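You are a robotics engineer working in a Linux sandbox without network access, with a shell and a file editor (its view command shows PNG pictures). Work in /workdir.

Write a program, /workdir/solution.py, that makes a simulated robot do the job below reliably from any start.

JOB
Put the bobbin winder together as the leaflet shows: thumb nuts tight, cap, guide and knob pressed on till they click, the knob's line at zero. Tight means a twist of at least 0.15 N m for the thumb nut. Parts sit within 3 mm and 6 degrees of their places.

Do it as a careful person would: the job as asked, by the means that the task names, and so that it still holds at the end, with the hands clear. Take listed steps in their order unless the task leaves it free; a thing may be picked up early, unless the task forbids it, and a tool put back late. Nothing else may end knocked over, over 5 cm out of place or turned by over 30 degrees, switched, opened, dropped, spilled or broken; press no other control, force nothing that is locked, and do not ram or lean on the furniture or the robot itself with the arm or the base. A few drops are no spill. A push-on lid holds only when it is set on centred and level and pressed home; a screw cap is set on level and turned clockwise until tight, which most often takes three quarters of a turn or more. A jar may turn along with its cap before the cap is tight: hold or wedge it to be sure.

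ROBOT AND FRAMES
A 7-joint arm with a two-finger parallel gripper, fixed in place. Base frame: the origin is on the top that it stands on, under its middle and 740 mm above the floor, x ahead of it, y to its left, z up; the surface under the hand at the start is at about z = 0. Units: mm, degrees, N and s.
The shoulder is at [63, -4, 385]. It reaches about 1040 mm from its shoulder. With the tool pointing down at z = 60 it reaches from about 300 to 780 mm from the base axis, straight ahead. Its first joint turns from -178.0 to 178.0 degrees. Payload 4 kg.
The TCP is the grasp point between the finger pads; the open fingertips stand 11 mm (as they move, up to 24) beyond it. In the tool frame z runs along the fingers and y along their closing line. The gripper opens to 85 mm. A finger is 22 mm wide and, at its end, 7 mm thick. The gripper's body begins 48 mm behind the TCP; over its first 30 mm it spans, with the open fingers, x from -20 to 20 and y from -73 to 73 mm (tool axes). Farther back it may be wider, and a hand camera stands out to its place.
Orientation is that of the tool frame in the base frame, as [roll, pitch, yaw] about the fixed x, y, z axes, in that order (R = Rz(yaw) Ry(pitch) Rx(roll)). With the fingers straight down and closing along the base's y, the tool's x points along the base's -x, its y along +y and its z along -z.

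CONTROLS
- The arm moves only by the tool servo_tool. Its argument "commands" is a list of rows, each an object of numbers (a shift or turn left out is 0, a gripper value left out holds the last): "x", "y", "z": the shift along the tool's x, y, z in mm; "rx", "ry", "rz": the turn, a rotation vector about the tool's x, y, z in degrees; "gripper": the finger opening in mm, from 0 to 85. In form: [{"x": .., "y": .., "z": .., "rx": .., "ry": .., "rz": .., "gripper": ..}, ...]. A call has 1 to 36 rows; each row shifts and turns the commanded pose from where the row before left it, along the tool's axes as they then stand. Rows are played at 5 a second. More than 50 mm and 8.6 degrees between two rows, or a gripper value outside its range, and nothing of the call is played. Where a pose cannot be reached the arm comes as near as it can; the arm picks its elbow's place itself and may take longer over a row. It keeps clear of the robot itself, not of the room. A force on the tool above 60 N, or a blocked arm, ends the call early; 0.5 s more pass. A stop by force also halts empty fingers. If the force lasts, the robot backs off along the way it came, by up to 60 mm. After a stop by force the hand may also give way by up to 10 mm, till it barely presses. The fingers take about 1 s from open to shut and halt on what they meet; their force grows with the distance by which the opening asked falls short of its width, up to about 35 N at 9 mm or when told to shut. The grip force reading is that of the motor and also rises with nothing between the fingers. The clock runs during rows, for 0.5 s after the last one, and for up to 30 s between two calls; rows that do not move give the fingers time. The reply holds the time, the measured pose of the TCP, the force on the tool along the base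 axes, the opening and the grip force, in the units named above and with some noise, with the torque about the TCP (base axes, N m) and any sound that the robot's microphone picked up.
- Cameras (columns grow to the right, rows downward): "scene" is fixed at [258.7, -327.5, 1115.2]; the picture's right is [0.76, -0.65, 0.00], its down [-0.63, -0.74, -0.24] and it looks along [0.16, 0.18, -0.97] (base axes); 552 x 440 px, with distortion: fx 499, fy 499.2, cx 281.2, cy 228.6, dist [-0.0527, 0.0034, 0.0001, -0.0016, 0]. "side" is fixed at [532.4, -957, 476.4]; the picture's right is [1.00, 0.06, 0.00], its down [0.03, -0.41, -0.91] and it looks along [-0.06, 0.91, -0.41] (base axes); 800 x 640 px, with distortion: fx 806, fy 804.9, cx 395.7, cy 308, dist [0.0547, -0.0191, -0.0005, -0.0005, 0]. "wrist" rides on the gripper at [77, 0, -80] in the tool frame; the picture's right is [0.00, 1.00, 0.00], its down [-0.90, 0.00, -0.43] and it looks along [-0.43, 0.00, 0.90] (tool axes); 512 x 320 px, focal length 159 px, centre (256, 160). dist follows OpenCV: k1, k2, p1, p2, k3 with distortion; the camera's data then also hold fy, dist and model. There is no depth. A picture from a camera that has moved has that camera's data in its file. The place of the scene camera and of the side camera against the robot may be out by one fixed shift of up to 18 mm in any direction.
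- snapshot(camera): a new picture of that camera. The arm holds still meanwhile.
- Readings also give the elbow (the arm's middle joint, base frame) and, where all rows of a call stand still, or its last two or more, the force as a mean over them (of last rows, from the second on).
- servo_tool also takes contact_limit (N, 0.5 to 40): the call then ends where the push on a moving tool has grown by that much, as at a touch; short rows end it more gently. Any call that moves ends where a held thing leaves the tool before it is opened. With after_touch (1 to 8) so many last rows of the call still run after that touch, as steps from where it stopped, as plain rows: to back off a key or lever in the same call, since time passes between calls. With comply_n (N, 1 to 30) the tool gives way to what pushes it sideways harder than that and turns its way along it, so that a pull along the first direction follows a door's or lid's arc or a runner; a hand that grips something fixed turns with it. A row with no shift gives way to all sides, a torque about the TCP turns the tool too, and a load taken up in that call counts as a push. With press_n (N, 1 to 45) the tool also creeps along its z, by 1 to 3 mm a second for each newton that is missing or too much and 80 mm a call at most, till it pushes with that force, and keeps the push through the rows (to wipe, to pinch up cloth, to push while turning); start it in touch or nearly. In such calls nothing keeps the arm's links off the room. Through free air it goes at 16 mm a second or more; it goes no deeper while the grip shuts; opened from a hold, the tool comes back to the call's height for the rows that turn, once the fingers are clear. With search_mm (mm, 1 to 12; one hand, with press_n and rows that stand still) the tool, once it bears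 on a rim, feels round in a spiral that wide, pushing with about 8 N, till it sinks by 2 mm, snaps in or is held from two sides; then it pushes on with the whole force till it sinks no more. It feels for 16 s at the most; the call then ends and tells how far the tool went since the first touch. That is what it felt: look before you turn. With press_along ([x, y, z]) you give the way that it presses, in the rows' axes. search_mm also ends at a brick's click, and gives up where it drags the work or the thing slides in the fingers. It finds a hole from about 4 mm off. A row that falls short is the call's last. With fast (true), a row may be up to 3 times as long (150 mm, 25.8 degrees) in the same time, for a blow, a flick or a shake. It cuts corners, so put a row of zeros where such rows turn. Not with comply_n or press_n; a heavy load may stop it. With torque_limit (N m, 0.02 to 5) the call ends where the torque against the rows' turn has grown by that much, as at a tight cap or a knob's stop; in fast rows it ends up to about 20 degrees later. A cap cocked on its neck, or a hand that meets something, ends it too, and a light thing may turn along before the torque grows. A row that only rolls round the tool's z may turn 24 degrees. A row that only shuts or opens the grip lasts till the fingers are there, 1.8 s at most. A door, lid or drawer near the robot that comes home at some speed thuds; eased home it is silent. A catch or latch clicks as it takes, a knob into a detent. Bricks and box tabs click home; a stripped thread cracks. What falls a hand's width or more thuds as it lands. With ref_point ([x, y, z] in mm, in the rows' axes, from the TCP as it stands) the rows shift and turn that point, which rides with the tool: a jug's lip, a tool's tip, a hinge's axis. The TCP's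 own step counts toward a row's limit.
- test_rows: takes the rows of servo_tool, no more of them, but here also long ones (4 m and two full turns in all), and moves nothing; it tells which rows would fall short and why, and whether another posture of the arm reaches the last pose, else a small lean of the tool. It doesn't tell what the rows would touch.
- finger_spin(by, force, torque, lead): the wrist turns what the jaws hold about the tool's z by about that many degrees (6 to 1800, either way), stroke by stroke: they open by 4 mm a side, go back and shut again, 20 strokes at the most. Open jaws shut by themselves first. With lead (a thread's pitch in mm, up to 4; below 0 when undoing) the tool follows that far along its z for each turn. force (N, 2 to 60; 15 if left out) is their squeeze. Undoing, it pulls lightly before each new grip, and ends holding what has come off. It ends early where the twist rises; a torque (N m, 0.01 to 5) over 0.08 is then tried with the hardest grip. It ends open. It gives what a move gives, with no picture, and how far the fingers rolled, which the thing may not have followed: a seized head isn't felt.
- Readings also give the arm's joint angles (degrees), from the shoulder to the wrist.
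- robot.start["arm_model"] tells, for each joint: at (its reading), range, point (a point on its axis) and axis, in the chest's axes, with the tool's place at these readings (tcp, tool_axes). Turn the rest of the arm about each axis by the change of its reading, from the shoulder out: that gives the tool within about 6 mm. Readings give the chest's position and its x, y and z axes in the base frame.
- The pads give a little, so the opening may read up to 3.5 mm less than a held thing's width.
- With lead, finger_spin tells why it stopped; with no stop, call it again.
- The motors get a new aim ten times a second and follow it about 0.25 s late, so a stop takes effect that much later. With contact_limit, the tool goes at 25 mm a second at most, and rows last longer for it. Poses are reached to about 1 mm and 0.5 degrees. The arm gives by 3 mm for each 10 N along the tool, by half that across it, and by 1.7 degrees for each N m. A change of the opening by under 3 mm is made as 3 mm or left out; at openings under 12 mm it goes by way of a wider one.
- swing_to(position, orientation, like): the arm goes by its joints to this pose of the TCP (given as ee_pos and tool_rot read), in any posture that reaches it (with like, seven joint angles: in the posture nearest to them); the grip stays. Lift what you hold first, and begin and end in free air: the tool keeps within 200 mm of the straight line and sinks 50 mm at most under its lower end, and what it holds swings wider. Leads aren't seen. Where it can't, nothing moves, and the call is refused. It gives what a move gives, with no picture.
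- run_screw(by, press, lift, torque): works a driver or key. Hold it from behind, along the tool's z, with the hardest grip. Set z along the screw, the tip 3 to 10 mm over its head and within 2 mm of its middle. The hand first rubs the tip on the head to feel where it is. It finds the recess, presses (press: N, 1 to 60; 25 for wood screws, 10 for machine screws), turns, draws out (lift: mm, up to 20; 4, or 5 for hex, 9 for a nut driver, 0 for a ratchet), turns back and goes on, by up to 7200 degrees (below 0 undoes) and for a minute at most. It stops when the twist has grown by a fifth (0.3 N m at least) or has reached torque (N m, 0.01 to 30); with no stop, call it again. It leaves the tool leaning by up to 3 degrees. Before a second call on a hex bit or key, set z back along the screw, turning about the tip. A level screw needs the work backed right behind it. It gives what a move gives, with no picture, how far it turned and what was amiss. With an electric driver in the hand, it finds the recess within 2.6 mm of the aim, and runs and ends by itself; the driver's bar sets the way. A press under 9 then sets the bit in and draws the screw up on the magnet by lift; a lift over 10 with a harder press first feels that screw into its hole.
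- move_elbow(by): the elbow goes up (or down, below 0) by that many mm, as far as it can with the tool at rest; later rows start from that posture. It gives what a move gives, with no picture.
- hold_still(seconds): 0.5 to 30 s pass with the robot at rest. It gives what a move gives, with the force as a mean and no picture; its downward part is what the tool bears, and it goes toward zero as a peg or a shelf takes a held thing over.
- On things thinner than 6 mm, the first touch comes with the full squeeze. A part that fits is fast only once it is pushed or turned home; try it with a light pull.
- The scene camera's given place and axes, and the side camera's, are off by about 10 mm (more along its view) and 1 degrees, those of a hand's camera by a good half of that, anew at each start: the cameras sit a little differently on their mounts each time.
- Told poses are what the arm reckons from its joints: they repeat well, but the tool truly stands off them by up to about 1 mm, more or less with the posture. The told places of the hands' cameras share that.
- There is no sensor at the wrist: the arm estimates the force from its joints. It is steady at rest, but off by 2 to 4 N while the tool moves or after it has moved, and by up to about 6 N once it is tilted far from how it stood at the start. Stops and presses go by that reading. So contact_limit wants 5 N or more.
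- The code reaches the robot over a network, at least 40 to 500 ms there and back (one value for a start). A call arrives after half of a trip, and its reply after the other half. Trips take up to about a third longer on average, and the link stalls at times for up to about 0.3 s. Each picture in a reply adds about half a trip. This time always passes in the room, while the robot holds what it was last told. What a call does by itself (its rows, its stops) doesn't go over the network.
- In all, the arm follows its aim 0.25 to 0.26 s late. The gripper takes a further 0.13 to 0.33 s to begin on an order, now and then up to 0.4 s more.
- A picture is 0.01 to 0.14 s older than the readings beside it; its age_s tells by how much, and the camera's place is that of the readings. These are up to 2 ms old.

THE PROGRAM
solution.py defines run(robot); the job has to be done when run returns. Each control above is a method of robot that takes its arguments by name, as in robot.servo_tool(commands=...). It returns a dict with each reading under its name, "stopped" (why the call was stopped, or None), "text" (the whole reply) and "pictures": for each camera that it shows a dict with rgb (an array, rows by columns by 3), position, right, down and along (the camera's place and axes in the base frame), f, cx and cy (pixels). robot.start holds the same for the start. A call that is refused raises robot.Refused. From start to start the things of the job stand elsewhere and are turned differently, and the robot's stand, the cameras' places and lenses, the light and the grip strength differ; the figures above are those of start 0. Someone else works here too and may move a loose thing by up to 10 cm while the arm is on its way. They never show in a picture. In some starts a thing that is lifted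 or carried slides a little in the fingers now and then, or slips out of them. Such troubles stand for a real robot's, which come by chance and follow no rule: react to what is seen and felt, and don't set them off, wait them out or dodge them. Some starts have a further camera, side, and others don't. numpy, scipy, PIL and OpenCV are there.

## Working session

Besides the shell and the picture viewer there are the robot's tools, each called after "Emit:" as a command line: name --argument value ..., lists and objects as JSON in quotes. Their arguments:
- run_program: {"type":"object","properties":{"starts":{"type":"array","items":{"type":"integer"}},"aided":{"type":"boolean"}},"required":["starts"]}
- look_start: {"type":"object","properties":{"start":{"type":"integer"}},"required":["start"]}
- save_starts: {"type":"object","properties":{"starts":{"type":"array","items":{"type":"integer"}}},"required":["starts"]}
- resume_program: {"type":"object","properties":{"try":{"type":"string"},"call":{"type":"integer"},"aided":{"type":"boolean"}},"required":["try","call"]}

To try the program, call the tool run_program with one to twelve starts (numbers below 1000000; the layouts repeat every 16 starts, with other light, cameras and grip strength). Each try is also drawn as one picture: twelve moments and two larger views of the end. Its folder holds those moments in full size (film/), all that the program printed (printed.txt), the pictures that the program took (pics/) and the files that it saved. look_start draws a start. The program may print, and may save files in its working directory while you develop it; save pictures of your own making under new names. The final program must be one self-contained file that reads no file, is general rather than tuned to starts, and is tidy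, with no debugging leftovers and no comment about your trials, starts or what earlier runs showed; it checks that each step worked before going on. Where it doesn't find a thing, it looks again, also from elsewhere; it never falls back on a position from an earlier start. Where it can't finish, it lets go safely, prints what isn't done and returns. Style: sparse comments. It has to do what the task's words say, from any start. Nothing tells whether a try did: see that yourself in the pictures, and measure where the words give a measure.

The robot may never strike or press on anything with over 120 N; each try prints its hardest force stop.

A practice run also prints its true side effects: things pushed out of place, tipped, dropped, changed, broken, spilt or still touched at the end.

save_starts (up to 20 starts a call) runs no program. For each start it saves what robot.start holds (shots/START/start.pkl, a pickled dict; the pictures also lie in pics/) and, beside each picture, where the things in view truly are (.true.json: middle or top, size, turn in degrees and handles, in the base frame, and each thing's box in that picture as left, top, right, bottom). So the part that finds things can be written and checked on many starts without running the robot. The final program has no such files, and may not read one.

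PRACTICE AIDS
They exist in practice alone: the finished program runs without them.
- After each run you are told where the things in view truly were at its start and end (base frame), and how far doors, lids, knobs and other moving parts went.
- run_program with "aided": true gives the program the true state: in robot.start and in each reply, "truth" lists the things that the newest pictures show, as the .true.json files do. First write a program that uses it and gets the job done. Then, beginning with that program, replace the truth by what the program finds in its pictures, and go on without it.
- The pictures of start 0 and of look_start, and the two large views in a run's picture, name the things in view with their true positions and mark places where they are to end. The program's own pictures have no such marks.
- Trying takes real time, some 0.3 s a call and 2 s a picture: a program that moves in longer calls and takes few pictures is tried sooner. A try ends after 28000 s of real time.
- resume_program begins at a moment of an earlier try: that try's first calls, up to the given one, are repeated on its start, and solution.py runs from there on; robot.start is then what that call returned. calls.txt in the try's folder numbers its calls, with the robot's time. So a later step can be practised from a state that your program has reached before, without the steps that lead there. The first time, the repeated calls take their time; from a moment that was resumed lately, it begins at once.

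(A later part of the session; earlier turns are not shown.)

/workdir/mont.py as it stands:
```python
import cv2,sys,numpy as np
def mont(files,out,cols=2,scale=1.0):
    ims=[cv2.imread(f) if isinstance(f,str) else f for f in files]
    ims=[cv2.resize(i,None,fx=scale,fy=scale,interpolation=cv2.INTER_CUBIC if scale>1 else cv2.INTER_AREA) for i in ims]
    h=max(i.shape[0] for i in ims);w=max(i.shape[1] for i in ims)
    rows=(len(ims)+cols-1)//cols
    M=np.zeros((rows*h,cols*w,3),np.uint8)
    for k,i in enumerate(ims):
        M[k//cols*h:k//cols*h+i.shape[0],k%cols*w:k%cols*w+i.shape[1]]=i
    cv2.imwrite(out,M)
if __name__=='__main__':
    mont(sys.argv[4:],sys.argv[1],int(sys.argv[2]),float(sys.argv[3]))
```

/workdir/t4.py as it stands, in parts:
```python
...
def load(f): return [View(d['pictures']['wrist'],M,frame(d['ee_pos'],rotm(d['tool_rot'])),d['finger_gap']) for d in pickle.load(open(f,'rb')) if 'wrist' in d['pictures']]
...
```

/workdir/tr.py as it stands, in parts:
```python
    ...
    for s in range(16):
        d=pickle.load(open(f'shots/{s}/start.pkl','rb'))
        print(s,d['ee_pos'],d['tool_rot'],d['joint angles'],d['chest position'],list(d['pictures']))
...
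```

Emit:
run_program --starts '[1,2,3,4,5,6,7,8,9,10,11,12]'

```text
start 1: the program ran to its end; ended at 37 s after 20 calls; force stops 0; side effects: none; picture: runs/008_start1/film.png
truly, at the start (base frame, mm): winder housing middle [527.0, -38.0, 58.0], turned 132.0 degrees; tension base middle [325.0, -24.0, 5.0], turned -119.0 degrees; felt washer middle [298.0, 211.0, 26.0], turned -42.0 degrees; tension disc middle [254.0, 251.0, 26.0], turned -42.0 degrees; tension disc middle [342.0, 170.0, 26.0], turned -42.0 degrees; felt washer middle [387.0, 130.0, 26.0], turned -42.0 degrees; tension spring middle [334.0, 347.0, 8.0], turned -126.0 degrees; stop lever middle [445.0, -131.0, 5.0], turned 179.0 degrees; drive collar middle [672.0, -326.0, 5.0], turned 165.0 degrees; empty bobbin middle [532.0, -237.0, 6.0], turned 66.0 degrees; felt pad middle [303.0, -208.0, 5.0], turned 139.0 degrees; cone holder middle [357.0, -73.0, 21.0], turned 126.0 degrees; quilting thread cone middle [177.0, 388.0, 50.0], turned 175.0 degrees; square mast middle [217.0, 285.0, 89.0], turned -42.0 degrees; eyelet bar middle [517.0, -454.0, 14.0], turned 49.0 degrees; thumb nut middle [292.0, 67.0, 7.0], turned -7.0 degrees
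truly, at the end (base frame, mm): winder housing middle [527.0, -38.0, 58.0], turned 132.0 degrees; tension base middle [325.0, -24.0, 5.0], turned -119.0 degrees; felt washer middle [298.0, 211.0, 26.0], turned -42.0 degrees; tension disc middle [254.0, 251.0, 26.0], turned -42.0 degrees; tension disc middle [342.0, 170.0, 26.0], turned -42.0 degrees; felt washer middle [387.0, 130.0, 26.0], turned -42.0 degrees; tension spring middle [334.0, 347.0, 8.0], turned -126.0 degrees; stop lever middle [445.0, -131.0, 5.0], turned 179.0 degrees; drive collar middle [672.0, -326.0, 5.0], turned 165.0 degrees; empty bobbin middle [532.0, -237.0, 6.0], turned 66.0 degrees; felt pad middle [303.0, -208.0, 5.0], turned 139.0 degrees; cone holder middle [357.0, -73.0, 21.0], turned 126.0 degrees; quilting thread cone middle [177.0, 388.0, 50.0], turned 175.0 degrees; square mast middle [217.0, 285.0, 89.0], turned -42.0 degrees; eyelet bar middle [517.0, -454.0, 14.0], turned 49.0 degrees; thumb nut middle [292.0, 67.0, 7.0], turned -7.0 degrees

start 2: the program ran to its end; ended at 28 s after 18 calls; force stops 0; side effects: none; picture: runs/008_start2/film.png
truly, at the start (base frame, mm): winder housing middle [413.0, -109.0, 58.0], turned -42.0 degrees; tension base middle [243.0, -172.0, 5.0], turned 176.0 degrees; felt washer middle [312.0, 186.0, 26.0], turned -42.0 degrees; tension disc middle [267.0, 226.0, 26.0], turned -42.0 degrees; tension disc middle [357.0, 146.0, 26.0], turned -42.0 degrees; felt washer middle [401.0, 106.0, 26.0], turned -42.0 degrees; tension spring middle [315.0, -277.0, 8.0], turned 100.0 degrees; stop lever middle [774.0, -360.0, 5.0], turned 69.0 degrees; drive collar middle [639.0, -101.0, 5.0], turned -43.0 degrees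; empty bobbin middle [419.0, -305.0, 6.0], turned 6.0 degrees; felt pad middle [519.0, -15.0, 5.0], turned 137.0 degrees; cone holder middle [434.0, 52.0, 21.0], turned 119.0 degrees; quilting thread cone middle [107.0, 333.0, 50.0], turned -90.0 degrees; square mast middle [230.0, 259.0, 89.0], turned -42.0 degrees; eyelet bar middle [798.0, -189.0, 14.0], turned 114.0 degrees; thumb nut middle [294.0, 41.0, 7.0], turned -74.0 degrees
truly, at the end (base frame, mm): winder housing middle [413.0, -109.0, 58.0], turned -42.0 degrees; tension base middle [243.0, -172.0, 5.0], turned 176.0 degrees; felt washer middle [312.0, 186.0, 26.0], turned -42.0 degrees; tension disc middle [267.0, 226.0, 26.0], turned -42.0 degrees; tension disc middle [357.0, 146.0, 26.0], turned -42.0 degrees; felt washer middle [401.0, 106.0, 26.0], turned -42.0 degrees; tension spring middle [315.0, -277.0, 8.0], turned 100.0 degrees; stop lever middle [774.0, -360.0, 5.0], turned 69.0 degrees; drive collar middle [639.0, -101.0, 5.0], turned -43.0 degrees; empty bobbin middle [419.0, -305.0, 6.0], turned 6.0 degrees; felt pad middle [519.0, -15.0, 5.0], turned 137.0 degrees; cone holder middle [434.0, 52.0, 21.0], turned 119.0 degrees; quilting thread cone middle [107.0, 333.0, 50.0], turned -90.0 degrees; square mast middle [230.0, 259.0, 89.0], turned -42.0 degrees; eyelet bar middle [798.0, -189.0, 14.0], turned 114.0 degrees; thumb nut middle [294.0, 41.0, 7.0], turned -74.0 degrees

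start 3: the program ran to its end; ended at 27 s after 17 calls; force stops 0; side effects: none; picture: runs/008_start3/film.png
truly, at the start (base frame, mm): winder housing middle [450.0, -81.0, 58.0], turned -46.0 degrees; tension base middle [273.0, -126.0, 5.0], turned 160.0 degrees; felt washer middle [327.0, 220.0, 26.0], turned -47.0 degrees; tension disc middle [287.0, 264.0, 26.0], turned -47.0 degrees; tension disc middle [368.0, 176.0, 26.0], turned -47.0 degrees; felt washer middle [409.0, 132.0, 26.0], turned -47.0 degrees; tension spring middle [457.0, 283.0, 8.0], turned -120.0 degrees; stop lever middle [528.0, 88.0, 5.0], turned -27.0 degrees; drive collar middle [737.0, -209.0, 5.0], turned 125.0 degrees; empty bobbin middle [673.0, -345.0, 6.0], turned -50.0 degrees; felt pad middle [356.0, -233.0, 5.0], turned -74.0 degrees; cone holder middle [527.0, 7.0, 21.0], turned -136.0 degrees; quilting thread cone middle [225.0, 405.0, 50.0], turned 169.0 degrees; square mast middle [253.0, 301.0, 89.0], turned -47.0 degrees; eyelet bar middle [851.0, -150.0, 14.0], turned 180.0 degrees; thumb nut middle [234.0, 29.0, 7.0], turned -82.0 degrees
truly, at the end (base frame, mm): winder housing middle [450.0, -81.0, 58.0], turned -46.0 degrees; tension base middle [273.0, -126.0, 5.0], turned 160.0 degrees; felt washer middle [327.0, 220.0, 26.0], turned -47.0 degrees; tension disc middle [287.0, 264.0, 26.0], turned -47.0 degrees; tension disc middle [368.0, 176.0, 26.0], turned -47.0 degrees; felt washer middle [409.0, 132.0, 26.0], turned -47.0 degrees; tension spring middle [457.0, 283.0, 8.0], turned -120.0 degrees; stop lever middle [528.0, 88.0, 5.0], turned -27.0 degrees; drive collar middle [737.0, -209.0, 5.0], turned 125.0 degrees; empty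 bobbin middle [673.0, -345.0, 6.0], turned -50.0 degrees; felt pad middle [356.0, -233.0, 5.0], turned -74.0 degrees; cone holder middle [527.0, 7.0, 21.0], turned -136.0 degrees; quilting thread cone middle [225.0, 405.0, 50.0], turned 169.0 degrees; square mast middle [253.0, 301.0, 89.0], turned -47.0 degrees; eyelet bar middle [851.0, -150.0, 14.0], turned 180.0 degrees; thumb nut middle [234.0, 29.0, 7.0], turned -82.0 degrees

start 4: the program ran to its end; ended at 30 s after 18 calls; force stops 0; side effects: none; picture: runs/008_start4/film.png
truly, at the start (base frame, mm): winder housing middle [431.0, -92.0, 58.0], turned -45.0 degrees; tension base middle [249.0, 28.0, 5.0], turned -46.0 degrees; felt washer middle [303.0, 223.0, 26.0], turned -47.0 degrees; tension disc middle [262.0, 267.0, 26.0], turned -47.0 degrees; tension disc middle [344.0, 179.0, 26.0], turned -47.0 degrees; felt washer middle [385.0, 135.0, 26.0], turned -47.0 degrees; tension spring middle [484.0, 35.0, 8.0], turned 140.0 degrees; stop lever middle [409.0, -305.0, 5.0], turned -78.0 degrees; drive collar middle [658.0, -342.0, 5.0], turned -153.0 degrees; empty bobbin middle [588.0, -175.0, 6.0], turned -18.0 degrees; felt pad middle [381.0, 318.0, 5.0], turned -95.0 degrees; cone holder middle [263.0, -151.0, 21.0], turned 42.0 degrees; quilting thread cone middle [175.0, 378.0, 50.0], turned -76.0 degrees; square mast middle [228.0, 303.0, 89.0], turned -47.0 degrees; eyelet bar middle [802.0, -225.0, 14.0], turned -123.0 degrees; thumb nut middle [171.0, -13.0, 7.0], turned -113.0 degrees
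truly, at the end (base frame, mm): winder housing middle [431.0, -92.0, 58.0], turned -45.0 degrees; tension base middle [249.0, 28.0, 5.0], turned -46.0 degrees; felt washer middle [303.0, 223.0, 26.0], turned -47.0 degrees; tension disc middle [262.0, 267.0, 26.0], turned -47.0 degrees; tension disc middle [344.0, 179.0, 26.0], turned -47.0 degrees; felt washer middle [385.0, 135.0, 26.0], turned -47.0 degrees; tension spring middle [484.0, 35.0, 8.0], turned 140.0 degrees; stop lever middle [409.0, -305.0, 5.0], turned -78.0 degrees; drive collar middle [658.0, -342.0, 5.0], turned -153.0 degrees; empty bobbin middle [588.0, -175.0, 6.0], turned -18.0 degrees; felt pad middle [381.0, 318.0, 5.0], turned -95.0 degrees; cone holder middle [263.0, -151.0, 21.0], turned 42.0 degrees; quilting thread cone middle [175.0, 378.0, 50.0], turned -76.0 degrees; square mast middle [228.0, 303.0, 89.0], turned -47.0 degrees; eyelet bar middle [802.0, -225.0, 14.0], turned -123.0 degrees; thumb nut middle [171.0, -13.0, 7.0], turned -113.0 degrees

start 5: the program ran to its end; ended at 27 s after 18 calls; force stops 0; side effects: none; picture: runs/008_start5/film.png
truly, at the start (base frame, mm): winder housing middle [486.0, -62.0, 58.0], turned 124.0 degrees; tension base middle [426.0, 157.0, 5.0], turned 66.0 degrees; felt washer middle [269.0, 282.0, 26.0], turned -44.0 degrees; tension disc middle [226.0, 323.0, 26.0], turned -44.0 degrees; tension disc middle [313.0, 240.0, 26.0], turned -44.0 degrees; felt washer middle [356.0, 199.0, 26.0], turned -44.0 degrees; tension spring middle [383.0, 279.0, 8.0], turned 18.0 degrees; stop lever middle [509.0, -380.0, 5.0], turned 86.0 degrees; drive collar middle [599.0, 19.0, 5.0], turned -77.0 degrees; empty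 bobbin middle [374.0, -335.0, 6.0], turned -115.0 degrees; felt pad middle [323.0, 96.0, 5.0], turned 55.0 degrees; cone holder middle [232.0, 219.0, 21.0], turned -173.0 degrees; quilting thread cone middle [26.0, 325.0, 50.0], turned 19.0 degrees; square mast middle [190.0, 358.0, 89.0], turned -44.0 degrees; eyelet bar middle [727.0, -200.0, 14.0], turned 109.0 degrees; thumb nut middle [178.0, 74.0, 7.0], turned -49.0 degrees
truly, at the end (base frame, mm): winder housing middle [486.0, -62.0, 58.0], turned 124.0 degrees; tension base middle [426.0, 157.0, 5.0], turned 66.0 degrees; felt washer middle [269.0, 282.0, 26.0], turned -44.0 degrees; tension disc middle [226.0, 323.0, 26.0], turned -44.0 degrees; tension disc middle [313.0, 240.0, 26.0], turned -44.0 degrees; felt washer middle [356.0, 199.0, 26.0], turned -44.0 degrees; tension spring middle [383.0, 279.0, 8.0], turned 18.0 degrees; stop lever middle [509.0, -380.0, 5.0], turned 86.0 degrees; drive collar middle [599.0, 19.0, 5.0], turned -77.0 degrees; empty bobbin middle [374.0, -335.0, 6.0], turned -115.0 degrees; felt pad middle [323.0, 96.0, 5.0], turned 55.0 degrees; cone holder middle [232.0, 219.0, 21.0], turned -173.0 degrees; quilting thread cone middle [26.0, 325.0, 50.0], turned 19.0 degrees; square mast middle [190.0, 358.0, 89.0], turned -44.0 degrees; eyelet bar middle [727.0, -200.0, 14.0], turned 109.0 degrees; thumb nut middle [178.0, 74.0, 7.0], turned -49.0 degrees

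start 6: the program ran to its end; ended at 33 s after 19 calls; force stops 0; side effects: none; picture: runs/008_start6/film.png
truly, at the start (base frame, mm): winder housing middle [613.0, -87.0, 58.0], turned 127.0 degrees; tension base middle [324.0, 316.0, 5.0], turned -138.0 degrees; felt washer middle [286.0, 258.0, 26.0], turned -45.0 degrees; tension disc middle [244.0, 301.0, 26.0], turned -45.0 degrees; tension disc middle [329.0, 216.0, 26.0], turned -45.0 degrees; felt washer middle [371.0, 173.0, 26.0], turned -45.0 degrees; tension spring middle [137.0, 257.0, 8.0], turned -86.0 degrees; stop lever middle [423.0, -332.0, 5.0], turned -80.0 degrees; drive collar middle [536.0, 91.0, 5.0], turned -37.0 degrees; empty bobbin middle [440.0, -270.0, 6.0], turned -113.0 degrees; felt pad middle [372.0, 68.0, 5.0], turned -143.0 degrees; cone holder middle [203.0, 5.0, 21.0], turned -163.0 degrees; quilting thread cone middle [63.0, 284.0, 50.0], turned 76.0 degrees; square mast middle [208.0, 336.0, 89.0], turned -45.0 degrees; eyelet bar middle [699.0, -437.0, 14.0], turned -121.0 degrees; thumb nut middle [290.0, 22.0, 7.0], turned 59.0 degrees
truly, at the end (base frame, mm): winder housing middle [613.0, -87.0, 58.0], turned 127.0 degrees; tension base middle [324.0, 316.0, 5.0], turned -138.0 degrees; felt washer middle [286.0, 258.0, 26.0], turned -45.0 degrees; tension disc middle [244.0, 301.0, 26.0], turned -45.0 degrees; tension disc middle [329.0, 216.0, 26.0], turned -45.0 degrees; felt washer middle [371.0, 173.0, 26.0], turned -45.0 degrees; tension spring middle [137.0, 257.0, 8.0], turned -86.0 degrees; stop lever middle [423.0, -332.0, 5.0], turned -80.0 degrees; drive collar middle [536.0, 91.0, 5.0], turned -37.0 degrees; empty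 bobbin middle [440.0, -270.0, 6.0], turned -113.0 degrees; felt pad middle [372.0, 68.0, 5.0], turned -143.0 degrees; cone holder middle [203.0, 5.0, 21.0], turned -163.0 degrees; quilting thread cone middle [63.0, 284.0, 50.0], turned 76.0 degrees; square mast middle [208.0, 336.0, 89.0], turned -45.0 degrees; eyelet bar middle [699.0, -437.0, 14.0], turned -121.0 degrees; thumb nut middle [290.0, 22.0, 7.0], turned 59.0 degrees

start 7: the program ran to its end; ended at 24 s after 14 calls; force stops 2, the hardest at 73 N; side effects: none; picture: runs/008_start7/film.png
truly, at the start (base frame, mm): winder housing middle [444.0, 320.0, 58.0], turned -92.0 degrees; tension base middle [558.0, 326.0, 5.0], turned -63.0 degrees; felt washer middle [764.0, 120.0, 26.0], turned -177.0 degrees; tension disc middle [823.0, 123.0, 26.0], turned -177.0 degrees; tension disc middle [704.0, 117.0, 26.0], turned -177.0 degrees; felt washer middle [644.0, 114.0, 26.0], turned -177.0 degrees; tension spring middle [687.0, 25.0, 8.0], turned -47.0 degrees; stop lever middle [2.0, 260.0, 5.0], turned 180.0 degrees; drive collar middle [322.0, 245.0, 5.0], turned 95.0 degrees; empty bobbin middle [283.0, 379.0, 6.0], turned -76.0 degrees; felt pad middle [506.0, 75.0, 5.0], turned -88.0 degrees; cone holder middle [821.0, 328.0, 21.0], turned -102.0 degrees; quilting thread cone middle [608.0, 226.0, 50.0], turned 15.0 degrees; square mast middle [873.0, 126.0, 89.0], turned -177.0 degrees; eyelet bar middle [233.0, 145.0, 14.0], turned -135.0 degrees; thumb nut middle [679.0, 265.0, 7.0], turned 179.0 degrees
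truly, at the end (base frame, mm): winder housing middle [444.0, 320.0, 58.0], turned -92.0 degrees; tension base middle [558.0, 326.0, 5.0], turned -63.0 degrees; felt washer middle [764.0, 120.0, 26.0], turned -177.0 degrees; tension disc middle [823.0, 123.0, 26.0], turned -177.0 degrees; tension disc middle [704.0, 117.0, 26.0], turned -177.0 degrees; felt washer middle [644.0, 114.0, 26.0], turned -177.0 degrees; tension spring middle [687.0, 25.0, 8.0], turned -47.0 degrees; stop lever middle [2.0, 260.0, 5.0], turned 180.0 degrees; drive collar middle [322.0, 245.0, 5.0], turned 95.0 degrees; empty bobbin middle [283.0, 379.0, 6.0], turned -76.0 degrees; felt pad middle [506.0, 75.0, 5.0], turned -88.0 degrees; cone holder middle [821.0, 328.0, 21.0], turned -102.0 degrees; quilting thread cone middle [608.0, 226.0, 50.0], turned 15.0 degrees; square mast middle [873.0, 126.0, 89.0], turned -177.0 degrees; eyelet bar middle [233.0, 145.0, 14.0], turned -135.0 degrees; thumb nut middle [679.0, 265.0, 7.0], turned 179.0 degrees
-52 the arm was stopped on its way: the force on the tool passed its limit at 62 N (the readings are from after the stop); the commanded pose is now the measured one
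-95 the arm was stopped on its way: the force on the tool passed its limit at 73 N (the readings are from after the stop); the commanded pose is now the measured one

start 8: the program ran to its end; ended at 31 s after 19 calls; force stops 0; side effects: none; picture: runs/008_start8/film.png
truly, at the start (base frame, mm): winder housing middle [496.0, -124.0, 58.0], turned 46.0 degrees; tension base middle [255.0, -204.0, 5.0], turned 118.0 degrees; felt washer middle [286.0, 187.0, 26.0], turned -45.0 degrees; tension disc middle [244.0, 230.0, 26.0], turned -45.0 degrees; tension disc middle [329.0, 145.0, 26.0], turned -45.0 degrees; felt washer middle [371.0, 103.0, 26.0], turned -45.0 degrees; tension spring middle [438.0, 3.0, 8.0], turned -111.0 degrees; stop lever middle [391.0, -29.0, 5.0], turned 126.0 degrees; drive collar middle [592.0, -351.0, 5.0], turned -156.0 degrees; empty bobbin middle [319.0, -345.0, 6.0], turned -88.0 degrees; felt pad middle [191.0, -61.0, 5.0], turned 84.0 degrees; cone holder middle [506.0, 38.0, 21.0], turned -74.0 degrees; quilting thread cone middle [329.0, 405.0, 50.0], turned -79.0 degrees; square mast middle [208.0, 265.0, 89.0], turned -45.0 degrees; eyelet bar middle [808.0, -201.0, 14.0], turned 161.0 degrees; thumb nut middle [202.0, 105.0, 7.0], turned 137.0 degrees
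truly, at the end (base frame, mm): winder housing middle [496.0, -124.0, 58.0], turned 46.0 degrees; tension base middle [255.0, -204.0, 5.0], turned 118.0 degrees; felt washer middle [286.0, 187.0, 26.0], turned -45.0 degrees; tension disc middle [244.0, 230.0, 26.0], turned -45.0 degrees; tension disc middle [329.0, 145.0, 26.0], turned -45.0 degrees; felt washer middle [371.0, 103.0, 26.0], turned -45.0 degrees; tension spring middle [438.0, 3.0, 8.0], turned -111.0 degrees; stop lever middle [391.0, -29.0, 5.0], turned 126.0 degrees; drive collar middle [592.0, -351.0, 5.0], turned -156.0 degrees; empty bobbin middle [319.0, -345.0, 6.0], turned -88.0 degrees; felt pad middle [191.0, -61.0, 5.0], turned 84.0 degrees; cone holder middle [506.0, 38.0, 21.0], turned -74.0 degrees; quilting thread cone middle [329.0, 405.0, 50.0], turned -79.0 degrees; square mast middle [208.0, 265.0, 89.0], turned -45.0 degrees; eyelet bar middle [808.0, -201.0, 14.0], turned 161.0 degrees; thumb nut middle [202.0, 105.0, 7.0], turned 137.0 degrees

start 9: the program ran to its end; ended at 40 s after 19 calls; force stops 0; side effects: none; picture: runs/008_start9/film.png
truly, at the start (base frame, mm): winder housing middle [414.0, -39.0, 58.0], turned -45.0 degrees; tension base middle [513.0, 45.0, 5.0], turned 130.0 degrees; felt washer middle [289.0, 266.0, 26.0], turned -46.0 degrees; tension disc middle [247.0, 309.0, 26.0], turned -46.0 degrees; tension disc middle [331.0, 223.0, 26.0], turned -46.0 degrees; felt washer middle [373.0, 180.0, 26.0], turned -46.0 degrees; tension spring middle [224.0, -106.0, 8.0], turned 36.0 degrees; stop lever middle [308.0, -172.0, 5.0], turned 160.0 degrees; drive collar middle [603.0, -50.0, 5.0], turned 133.0 degrees; empty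 bobbin middle [499.0, -198.0, 6.0], turned -128.0 degrees; felt pad middle [397.0, 302.0, 5.0], turned 148.0 degrees; cone holder middle [286.0, 114.0, 21.0], turned -157.0 degrees; quilting thread cone middle [173.0, 255.0, 50.0], turned -21.0 degrees; square mast middle [213.0, 345.0, 89.0], turned -46.0 degrees; eyelet bar middle [769.0, -310.0, 14.0], turned 66.0 degrees; thumb nut middle [201.0, -47.0, 7.0], turned -170.0 degrees
truly, at the end (base frame, mm): winder housing middle [414.0, -39.0, 58.0], turned -45.0 degrees; tension base middle [513.0, 45.0, 5.0], turned 130.0 degrees; felt washer middle [289.0, 266.0, 26.0], turned -46.0 degrees; tension disc middle [247.0, 309.0, 26.0], turned -46.0 degrees; tension disc middle [331.0, 223.0, 26.0], turned -46.0 degrees; felt washer middle [373.0, 180.0, 26.0], turned -46.0 degrees; tension spring middle [224.0, -106.0, 8.0], turned 36.0 degrees; stop lever middle [308.0, -172.0, 5.0], turned 160.0 degrees; drive collar middle [603.0, -50.0, 5.0], turned 133.0 degrees; empty bobbin middle [499.0, -198.0, 6.0], turned -128.0 degrees; felt pad middle [397.0, 302.0, 5.0], turned 148.0 degrees; cone holder middle [286.0, 114.0, 21.0], turned -157.0 degrees; quilting thread cone middle [173.0, 255.0, 50.0], turned -21.0 degrees; square mast middle [213.0, 345.0, 89.0], turned -46.0 degrees; eyelet bar middle [769.0, -310.0, 14.0], turned 66.0 degrees; thumb nut middle [201.0, -47.0, 7.0], turned -170.0 degrees

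start 10: the program ran to its end; ended at 29 s after 18 calls; force stops 0; side effects: none; picture: runs/008_start10/film.png
truly, at the start (base frame, mm): winder housing middle [268.0, -164.0, 58.0], turned -92.0 degrees; tension base middle [131.0, -251.0, 5.0], turned -113.0 degrees; felt washer middle [430.0, 203.0, 26.0], turned -84.0 degrees; tension disc middle [424.0, 262.0, 26.0], turned -84.0 degrees; tension disc middle [435.0, 143.0, 26.0], turned -84.0 degrees; felt washer middle [441.0, 83.0, 26.0], turned -84.0 degrees; tension spring middle [132.0, -58.0, 8.0], turned -53.0 degrees; stop lever middle [87.0, -174.0, 5.0], turned 76.0 degrees; drive collar middle [425.0, -30.0, 5.0], turned -62.0 degrees; empty bobbin middle [273.0, -399.0, 6.0], turned -135.0 degrees; felt pad middle [225.0, 64.0, 5.0], turned 148.0 degrees; cone holder middle [351.0, 18.0, 21.0], turned -178.0 degrees; quilting thread cone middle [222.0, 242.0, 50.0], turned -74.0 degrees; square mast middle [419.0, 312.0, 89.0], turned -84.0 degrees; eyelet bar middle [404.0, -200.0, 14.0], turned -80.0 degrees; thumb nut middle [348.0, 254.0, 7.0], turned 94.0 degrees
truly, at the end (base frame, mm): winder housing middle [268.0, -164.0, 58.0], turned -92.0 degrees; tension base middle [131.0, -251.0, 5.0], turned -113.0 degrees; felt washer middle [430.0, 203.0, 26.0], turned -84.0 degrees; tension disc middle [424.0, 262.0, 26.0], turned -84.0 degrees; tension disc middle [435.0, 143.0, 26.0], turned -84.0 degrees; felt washer middle [441.0, 83.0, 26.0], turned -84.0 degrees; tension spring middle [132.0, -58.0, 8.0], turned -53.0 degrees; stop lever middle [87.0, -174.0, 5.0], turned 76.0 degrees; drive collar middle [425.0, -30.0, 5.0], turned -62.0 degrees; empty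 bobbin middle [273.0, -399.0, 6.0], turned -135.0 degrees; felt pad middle [225.0, 64.0, 5.0], turned 148.0 degrees; cone holder middle [351.0, 18.0, 21.0], turned -178.0 degrees; quilting thread cone middle [222.0, 242.0, 50.0], turned -74.0 degrees; square mast middle [419.0, 312.0, 89.0], turned -84.0 degrees; eyelet bar middle [404.0, -200.0, 14.0], turned -80.0 degrees; thumb nut middle [348.0, 254.0, 7.0], turned 94.0 degrees

start 11: the program ran to its end; ended at 38 s after 20 calls; force stops 0; side effects: none; picture: runs/008_start11/film.png
truly, at the start (base frame, mm): winder housing middle [451.0, 55.0, 58.0], turned -59.0 degrees; tension base middle [268.0, 140.0, 5.0], turned 76.0 degrees; felt washer middle [232.0, 299.0, 26.0], turned -48.0 degrees; tension disc middle [192.0, 344.0, 26.0], turned -48.0 degrees; tension disc middle [272.0, 254.0, 26.0], turned -48.0 degrees; felt washer middle [312.0, 210.0, 26.0], turned -48.0 degrees; tension spring middle [10.0, 436.0, 8.0], turned 128.0 degrees; stop lever middle [336.0, -148.0, 5.0], turned -175.0 degrees; drive collar middle [571.0, -245.0, 5.0], turned 3.0 degrees; empty bobbin middle [413.0, -206.0, 6.0], turned 35.0 degrees; felt pad middle [166.0, -85.0, 5.0], turned 150.0 degrees; cone holder middle [297.0, 344.0, 21.0], turned -139.0 degrees; quilting thread cone middle [7.0, 269.0, 50.0], turned -23.0 degrees; square mast middle [159.0, 381.0, 89.0], turned -48.0 degrees; eyelet bar middle [710.0, -42.0, 14.0], turned -12.0 degrees; thumb nut middle [158.0, 222.0, 7.0], turned -20.0 degrees
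truly, at the end (base frame, mm): winder housing middle [451.0, 55.0, 58.0], turned -59.0 degrees; tension base middle [268.0, 140.0, 5.0], turned 76.0 degrees; felt washer middle [232.0, 299.0, 26.0], turned -48.0 degrees; tension disc middle [192.0, 344.0, 26.0], turned -48.0 degrees; tension disc middle [272.0, 254.0, 26.0], turned -48.0 degrees; felt washer middle [312.0, 210.0, 26.0], turned -48.0 degrees; tension spring middle [10.0, 436.0, 8.0], turned 128.0 degrees; stop lever middle [336.0, -148.0, 5.0], turned -175.0 degrees; drive collar middle [571.0, -245.0, 5.0], turned 3.0 degrees; empty bobbin middle [413.0, -206.0, 6.0], turned 35.0 degrees; felt pad middle [166.0, -85.0, 5.0], turned 150.0 degrees; cone holder middle [297.0, 344.0, 21.0], turned -139.0 degrees; quilting thread cone middle [7.0, 269.0, 50.0], turned -23.0 degrees; square mast middle [159.0, 381.0, 89.0], turned -48.0 degrees; eyelet bar middle [710.0, -42.0, 14.0], turned -12.0 degrees; thumb nut middle [158.0, 222.0, 7.0], turned -20.0 degrees

start 12: the program ran to its end; ended at 28 s after 18 calls; force stops 0; side effects: none; picture: runs/008_start12/film.png
truly, at the start (base frame, mm): winder housing middle [438.0, -64.0, 58.0], turned 71.0 degrees; tension base middle [446.0, 364.0, 5.0], turned -159.0 degrees; felt washer middle [251.0, 294.0, 26.0], turned -45.0 degrees; tension disc middle [208.0, 336.0, 26.0], turned -45.0 degrees; tension disc middle [293.0, 251.0, 26.0], turned -45.0 degrees; felt washer middle [336.0, 209.0, 26.0], turned -45.0 degrees; tension spring middle [188.0, 195.0, 8.0], turned -97.0 degrees; stop lever middle [626.0, -135.0, 5.0], turned -99.0 degrees; drive collar middle [585.0, -382.0, 5.0], turned 91.0 degrees; empty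 bobbin middle [324.0, -259.0, 6.0], turned 9.0 degrees; felt pad middle [240.0, 54.0, 5.0], turned -41.0 degrees; cone holder middle [83.0, 379.0, 21.0], turned 146.0 degrees; quilting thread cone middle [278.0, 478.0, 50.0], turned -75.0 degrees; square mast middle [173.0, 371.0, 89.0], turned -45.0 degrees; eyelet bar middle [724.0, -211.0, 14.0], turned -9.0 degrees; thumb nut middle [130.0, 297.0, 7.0], turned 25.0 degrees
truly, at the end (base frame, mm): winder housing middle [438.0, -64.0, 58.0], turned 71.0 degrees; tension base middle [446.0, 364.0, 5.0], turned -159.0 degrees; felt washer middle [251.0, 294.0, 26.0], turned -45.0 degrees; tension disc middle [208.0, 336.0, 26.0], turned -45.0 degrees; tension disc middle [293.0, 251.0, 26.0], turned -45.0 degrees; felt washer middle [336.0, 209.0, 26.0], turned -45.0 degrees; tension spring middle [188.0, 195.0, 8.0], turned -97.0 degrees; stop lever middle [626.0, -135.0, 5.0], turned -99.0 degrees; drive collar middle [585.0, -382.0, 5.0], turned 91.0 degrees; empty bobbin middle [324.0, -259.0, 6.0], turned 9.0 degrees; felt pad middle [240.0, 54.0, 5.0], turned -41.0 degrees; cone holder middle [83.0, 379.0, 21.0], turned 146.0 degrees; quilting thread cone middle [278.0, 478.0, 50.0], turned -75.0 degrees; square mast middle [173.0, 371.0, 89.0], turned -45.0 degrees; eyelet bar middle [724.0, -211.0, 14.0], turned -9.0 degrees; thumb nut middle [130.0, 297.0, 7.0], turned 25.0 degrees
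```

View /workdir/runs/008_start7/film.png

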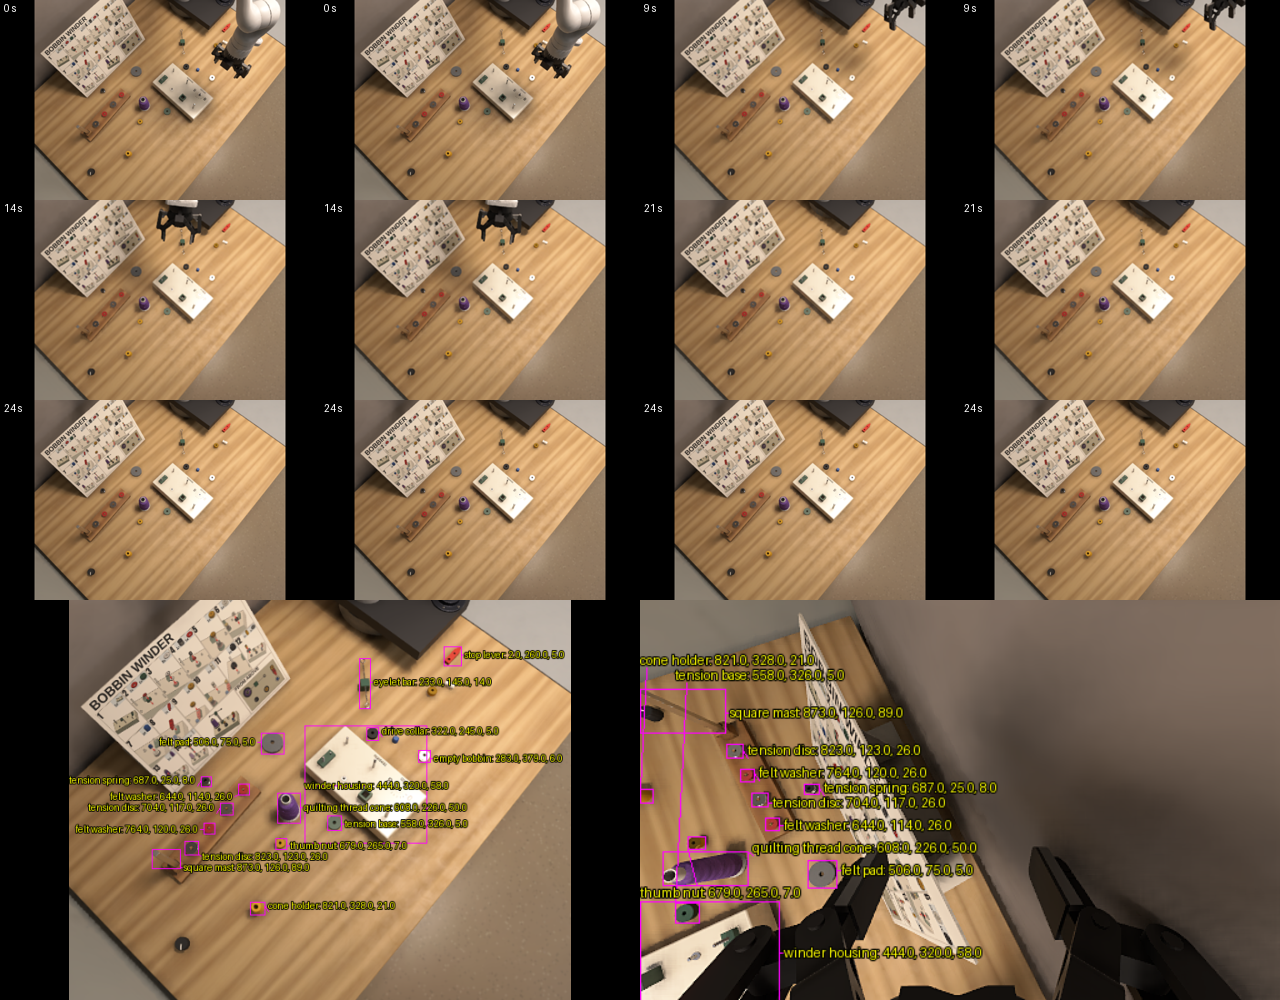

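```bash
cd /workdir && cut -c1-260 runs/008_start7/calls.txt; python - <<'E'
from dev import *
ims=[]
for s in range(16):
    d=pickle.load(open(f'shots/{s}/start.pkl','rb')); im=d['pictures']['scene']['rgb'][...,::-1].copy()
    cv2.putText(im,str(s),(10,40),0,1.2,(0,255,255),2); ims.append(cv2.resize(im,(480,380)))
mont(ims,'v/a.png',4,1)
E
```

```text
1 1.8 s servo_tool
2 8.6 s swing_to
3 9.7 s hold_still
4 9.8 s snapshot
5 12.7 s swing_to
6 13.8 s hold_still
7 13.9 s snapshot
8 17.4 s swing_to
9 18.5 s hold_still
10 18.6 s snapshot
11 21.2 s swing_to
12 22.5 s swing_to
13 24.1 s swing_to
14 24.2 s snapshot
```

View /workdir/v/a.png

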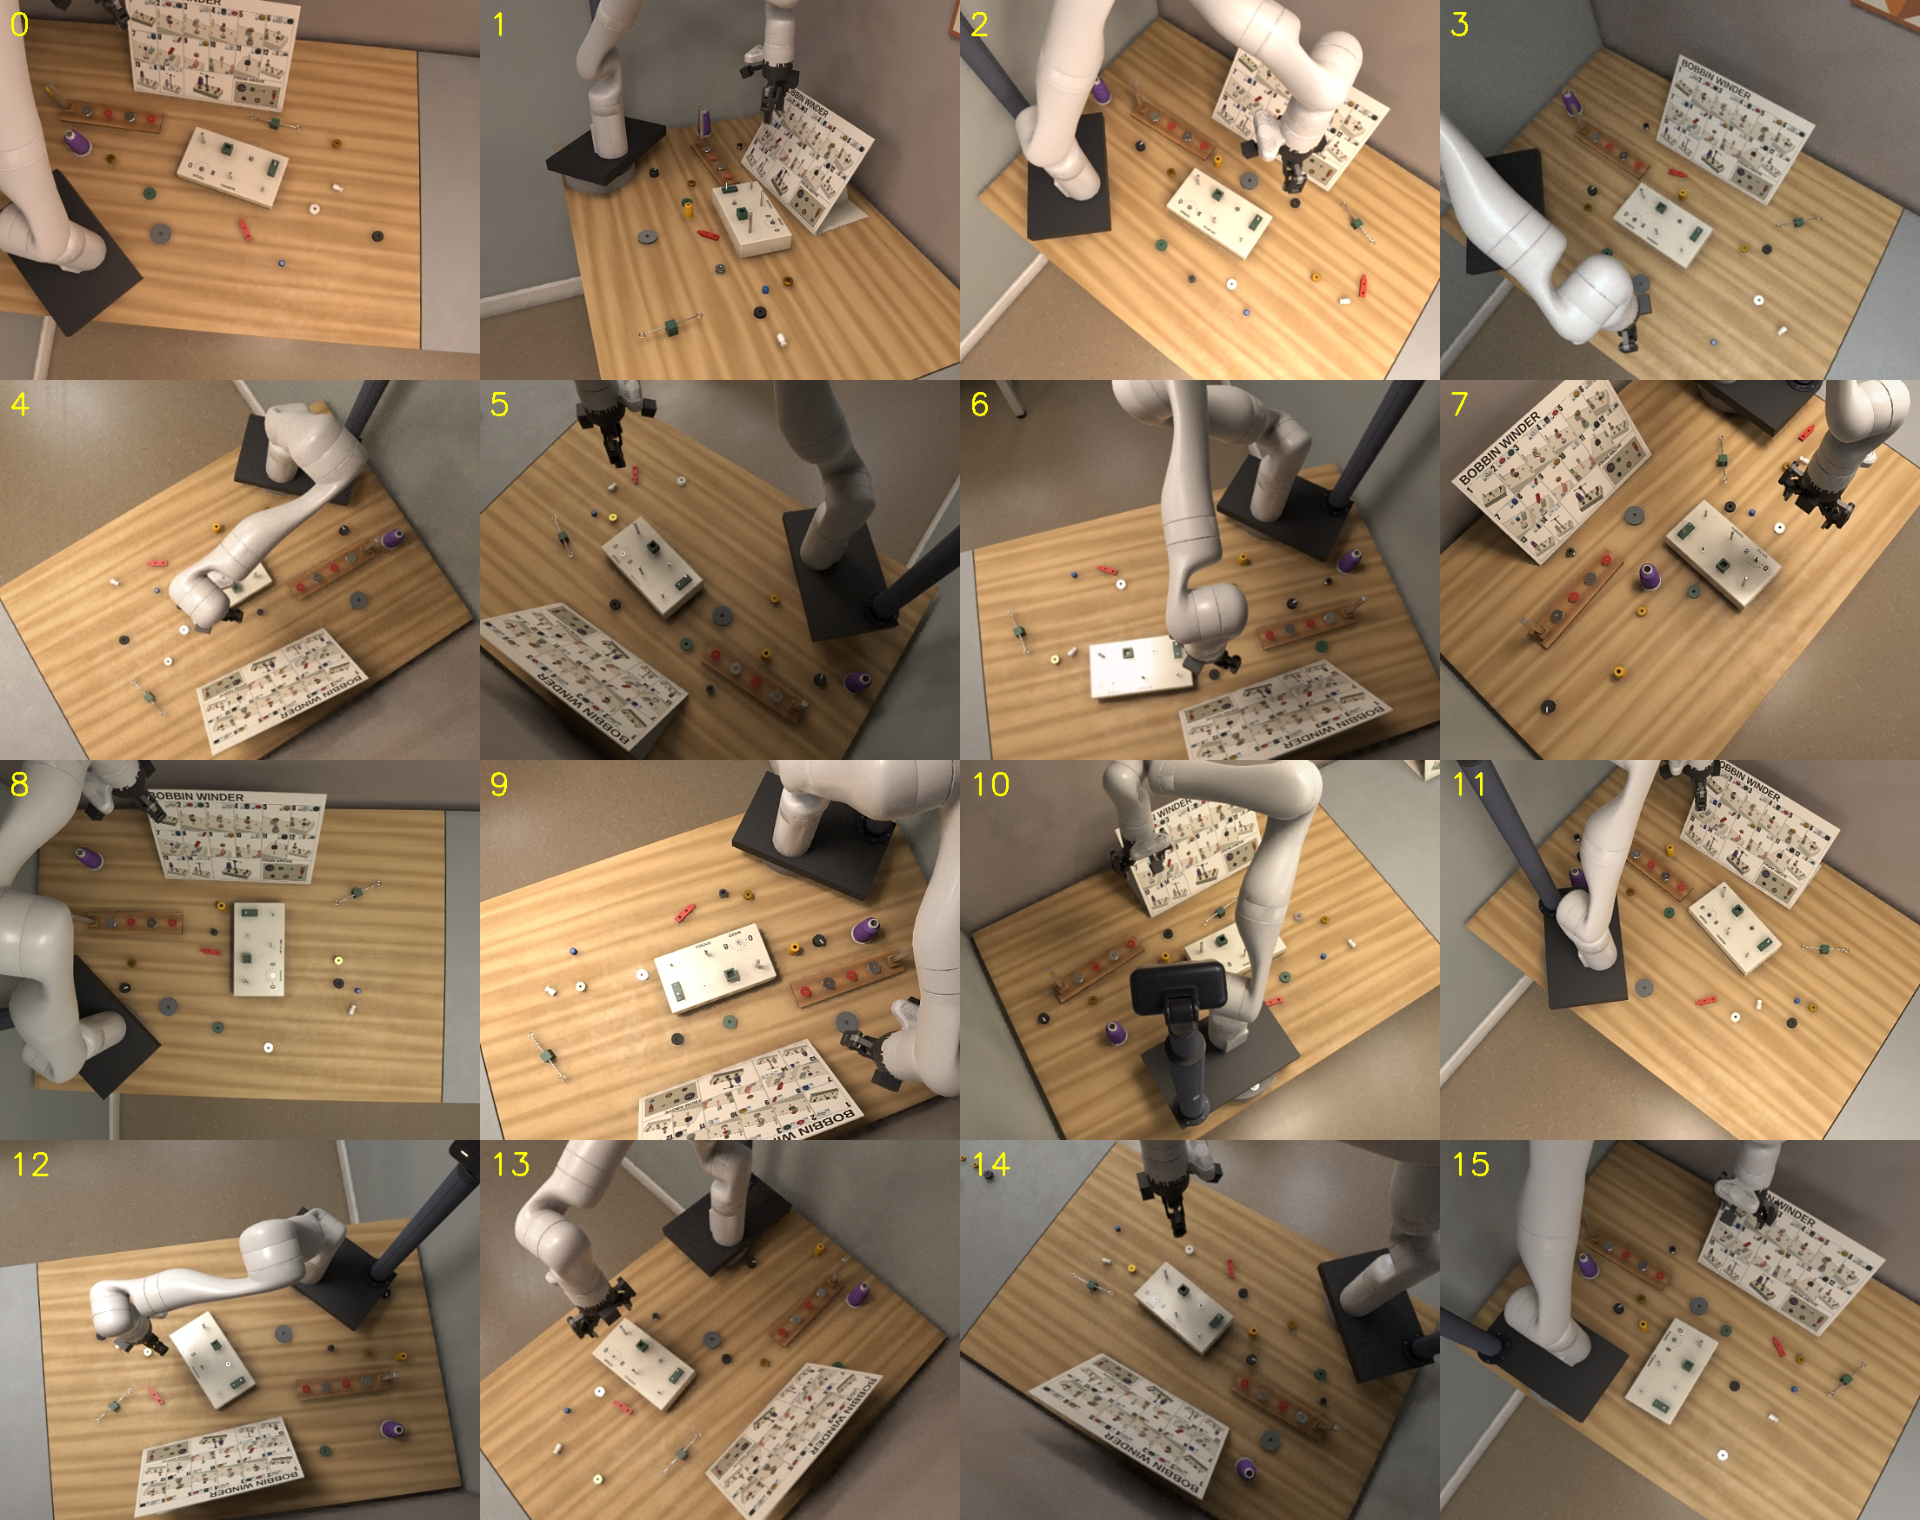

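```bash
cd /workdir && cat > t9.py <<'E'
from dev import *
def chroma(rgb):
    logs = np.log(cv2.GaussianBlur(rgb, (0, 0), 0.8) + 8)
    return np.stack([logs[..., 0] - logs[..., 1], logs[..., 2] - logs[..., 1]], -1)
def wood(c):
    h=np.histogram2d(c[...,0].ravel(),c[...,1].ravel(),[np.arange(0,.6,.01),np.arange(-.8,-.1,.01)])[0]
    h=cv2.GaussianBlur(h,(0,0),1.5); pk=np.argwhere((h==cv2.dilate(h,np.ones((7,7))))&(h>.25*h.max()))*.01+[.005,-.795]
    return pk[np.argmin(pk[:,1]-.5*pk[:,0])]
ims=[]
for s in range(1,13):
    out,sc=pickle.load(open(f'runs/008_start{s}/survey.pkl','rb'))
    print(s,[wood(chroma(p['rgb'].astype(np.float32))) for p,_,_ in out])
    if s in (1,3,7,10):
        for p,_,_ in (out[0],out[2]):
            c=chroma(p['rgb'].astype(np.float32)); w=wood(c); d=c-w
            ims.append(p['rgb'][...,::-1]); ims.append(np.clip(np.dstack([128+d[...,1]*300,(norm(d,axis=2)<.1)*255,128+d[...,0]*300]),0,255).astype(np.uint8))
mont(ims,'v/a.png',4,.95)
E
python t9.py
```

```text
1 [array([ 0.17, -0.11]), array([ 0.27, -0.38]), array([ 0.27, -0.39]), array([ 0.28, -0.41]), array([ 0.28, -0.42])]
2 [array([ 0.23, -0.38]), array([ 0.23, -0.38]), array([ 0.21, -0.35]), array([ 0.21, -0.33]), array([ 0.24, -0.36])]
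3 [array([ 0.21, -0.32]), array([ 0.21, -0.32]), array([ 0.21, -0.31]), array([ 0.21, -0.3 ]), array([ 0.23, -0.3 ])]
4 [array([ 0.26, -0.42]), array([ 0.26, -0.43]), array([ 0.24, -0.4 ]), array([ 0.24, -0.38]), array([ 0.15, -0.17])]
5 [array([ 0.27, -0.41]), array([ 0.27, -0.41]), array([ 0.26, -0.38]), array([ 0.26, -0.38]), array([ 0.27, -0.39])]
6 [array([ 0.07, -0.11]), array([ 0.21, -0.37]), array([ 0.21, -0.38]), array([ 0.23, -0.39]), array([ 0.21, -0.39])]
7 [array([ 0.28, -0.42]), array([ 0.28, -0.41]), array([ 0.28, -0.41])]
8 [array([ 0.23, -0.38]), array([ 0.21, -0.38]), array([ 0.21, -0.39]), array([ 0.23, -0.41]), array([ 0.23, -0.41])]
9 [array([ 0.24, -0.36]), array([ 0.24, -0.36]), array([ 0.24, -0.38]), array([ 0.24, -0.38]), array([ 0.24, -0.37])]
10 [array([ 0.21, -0.39]), array([ 0.21, -0.36]), array([ 0.21, -0.36]), array([ 0.23, -0.38]), array([ 0.23, -0.38])]
11 [array([ 0.24, -0.38]), array([ 0.23, -0.36]), array([ 0.23, -0.37]), array([ 0.24, -0.4 ]), array([ 0.23, -0.39])]
12 [array([ 0.21, -0.37]), array([ 0.21, -0.37]), array([ 0.2 , -0.35]), array([ 0.21, -0.35]), array([ 0.23, -0.36])]
```

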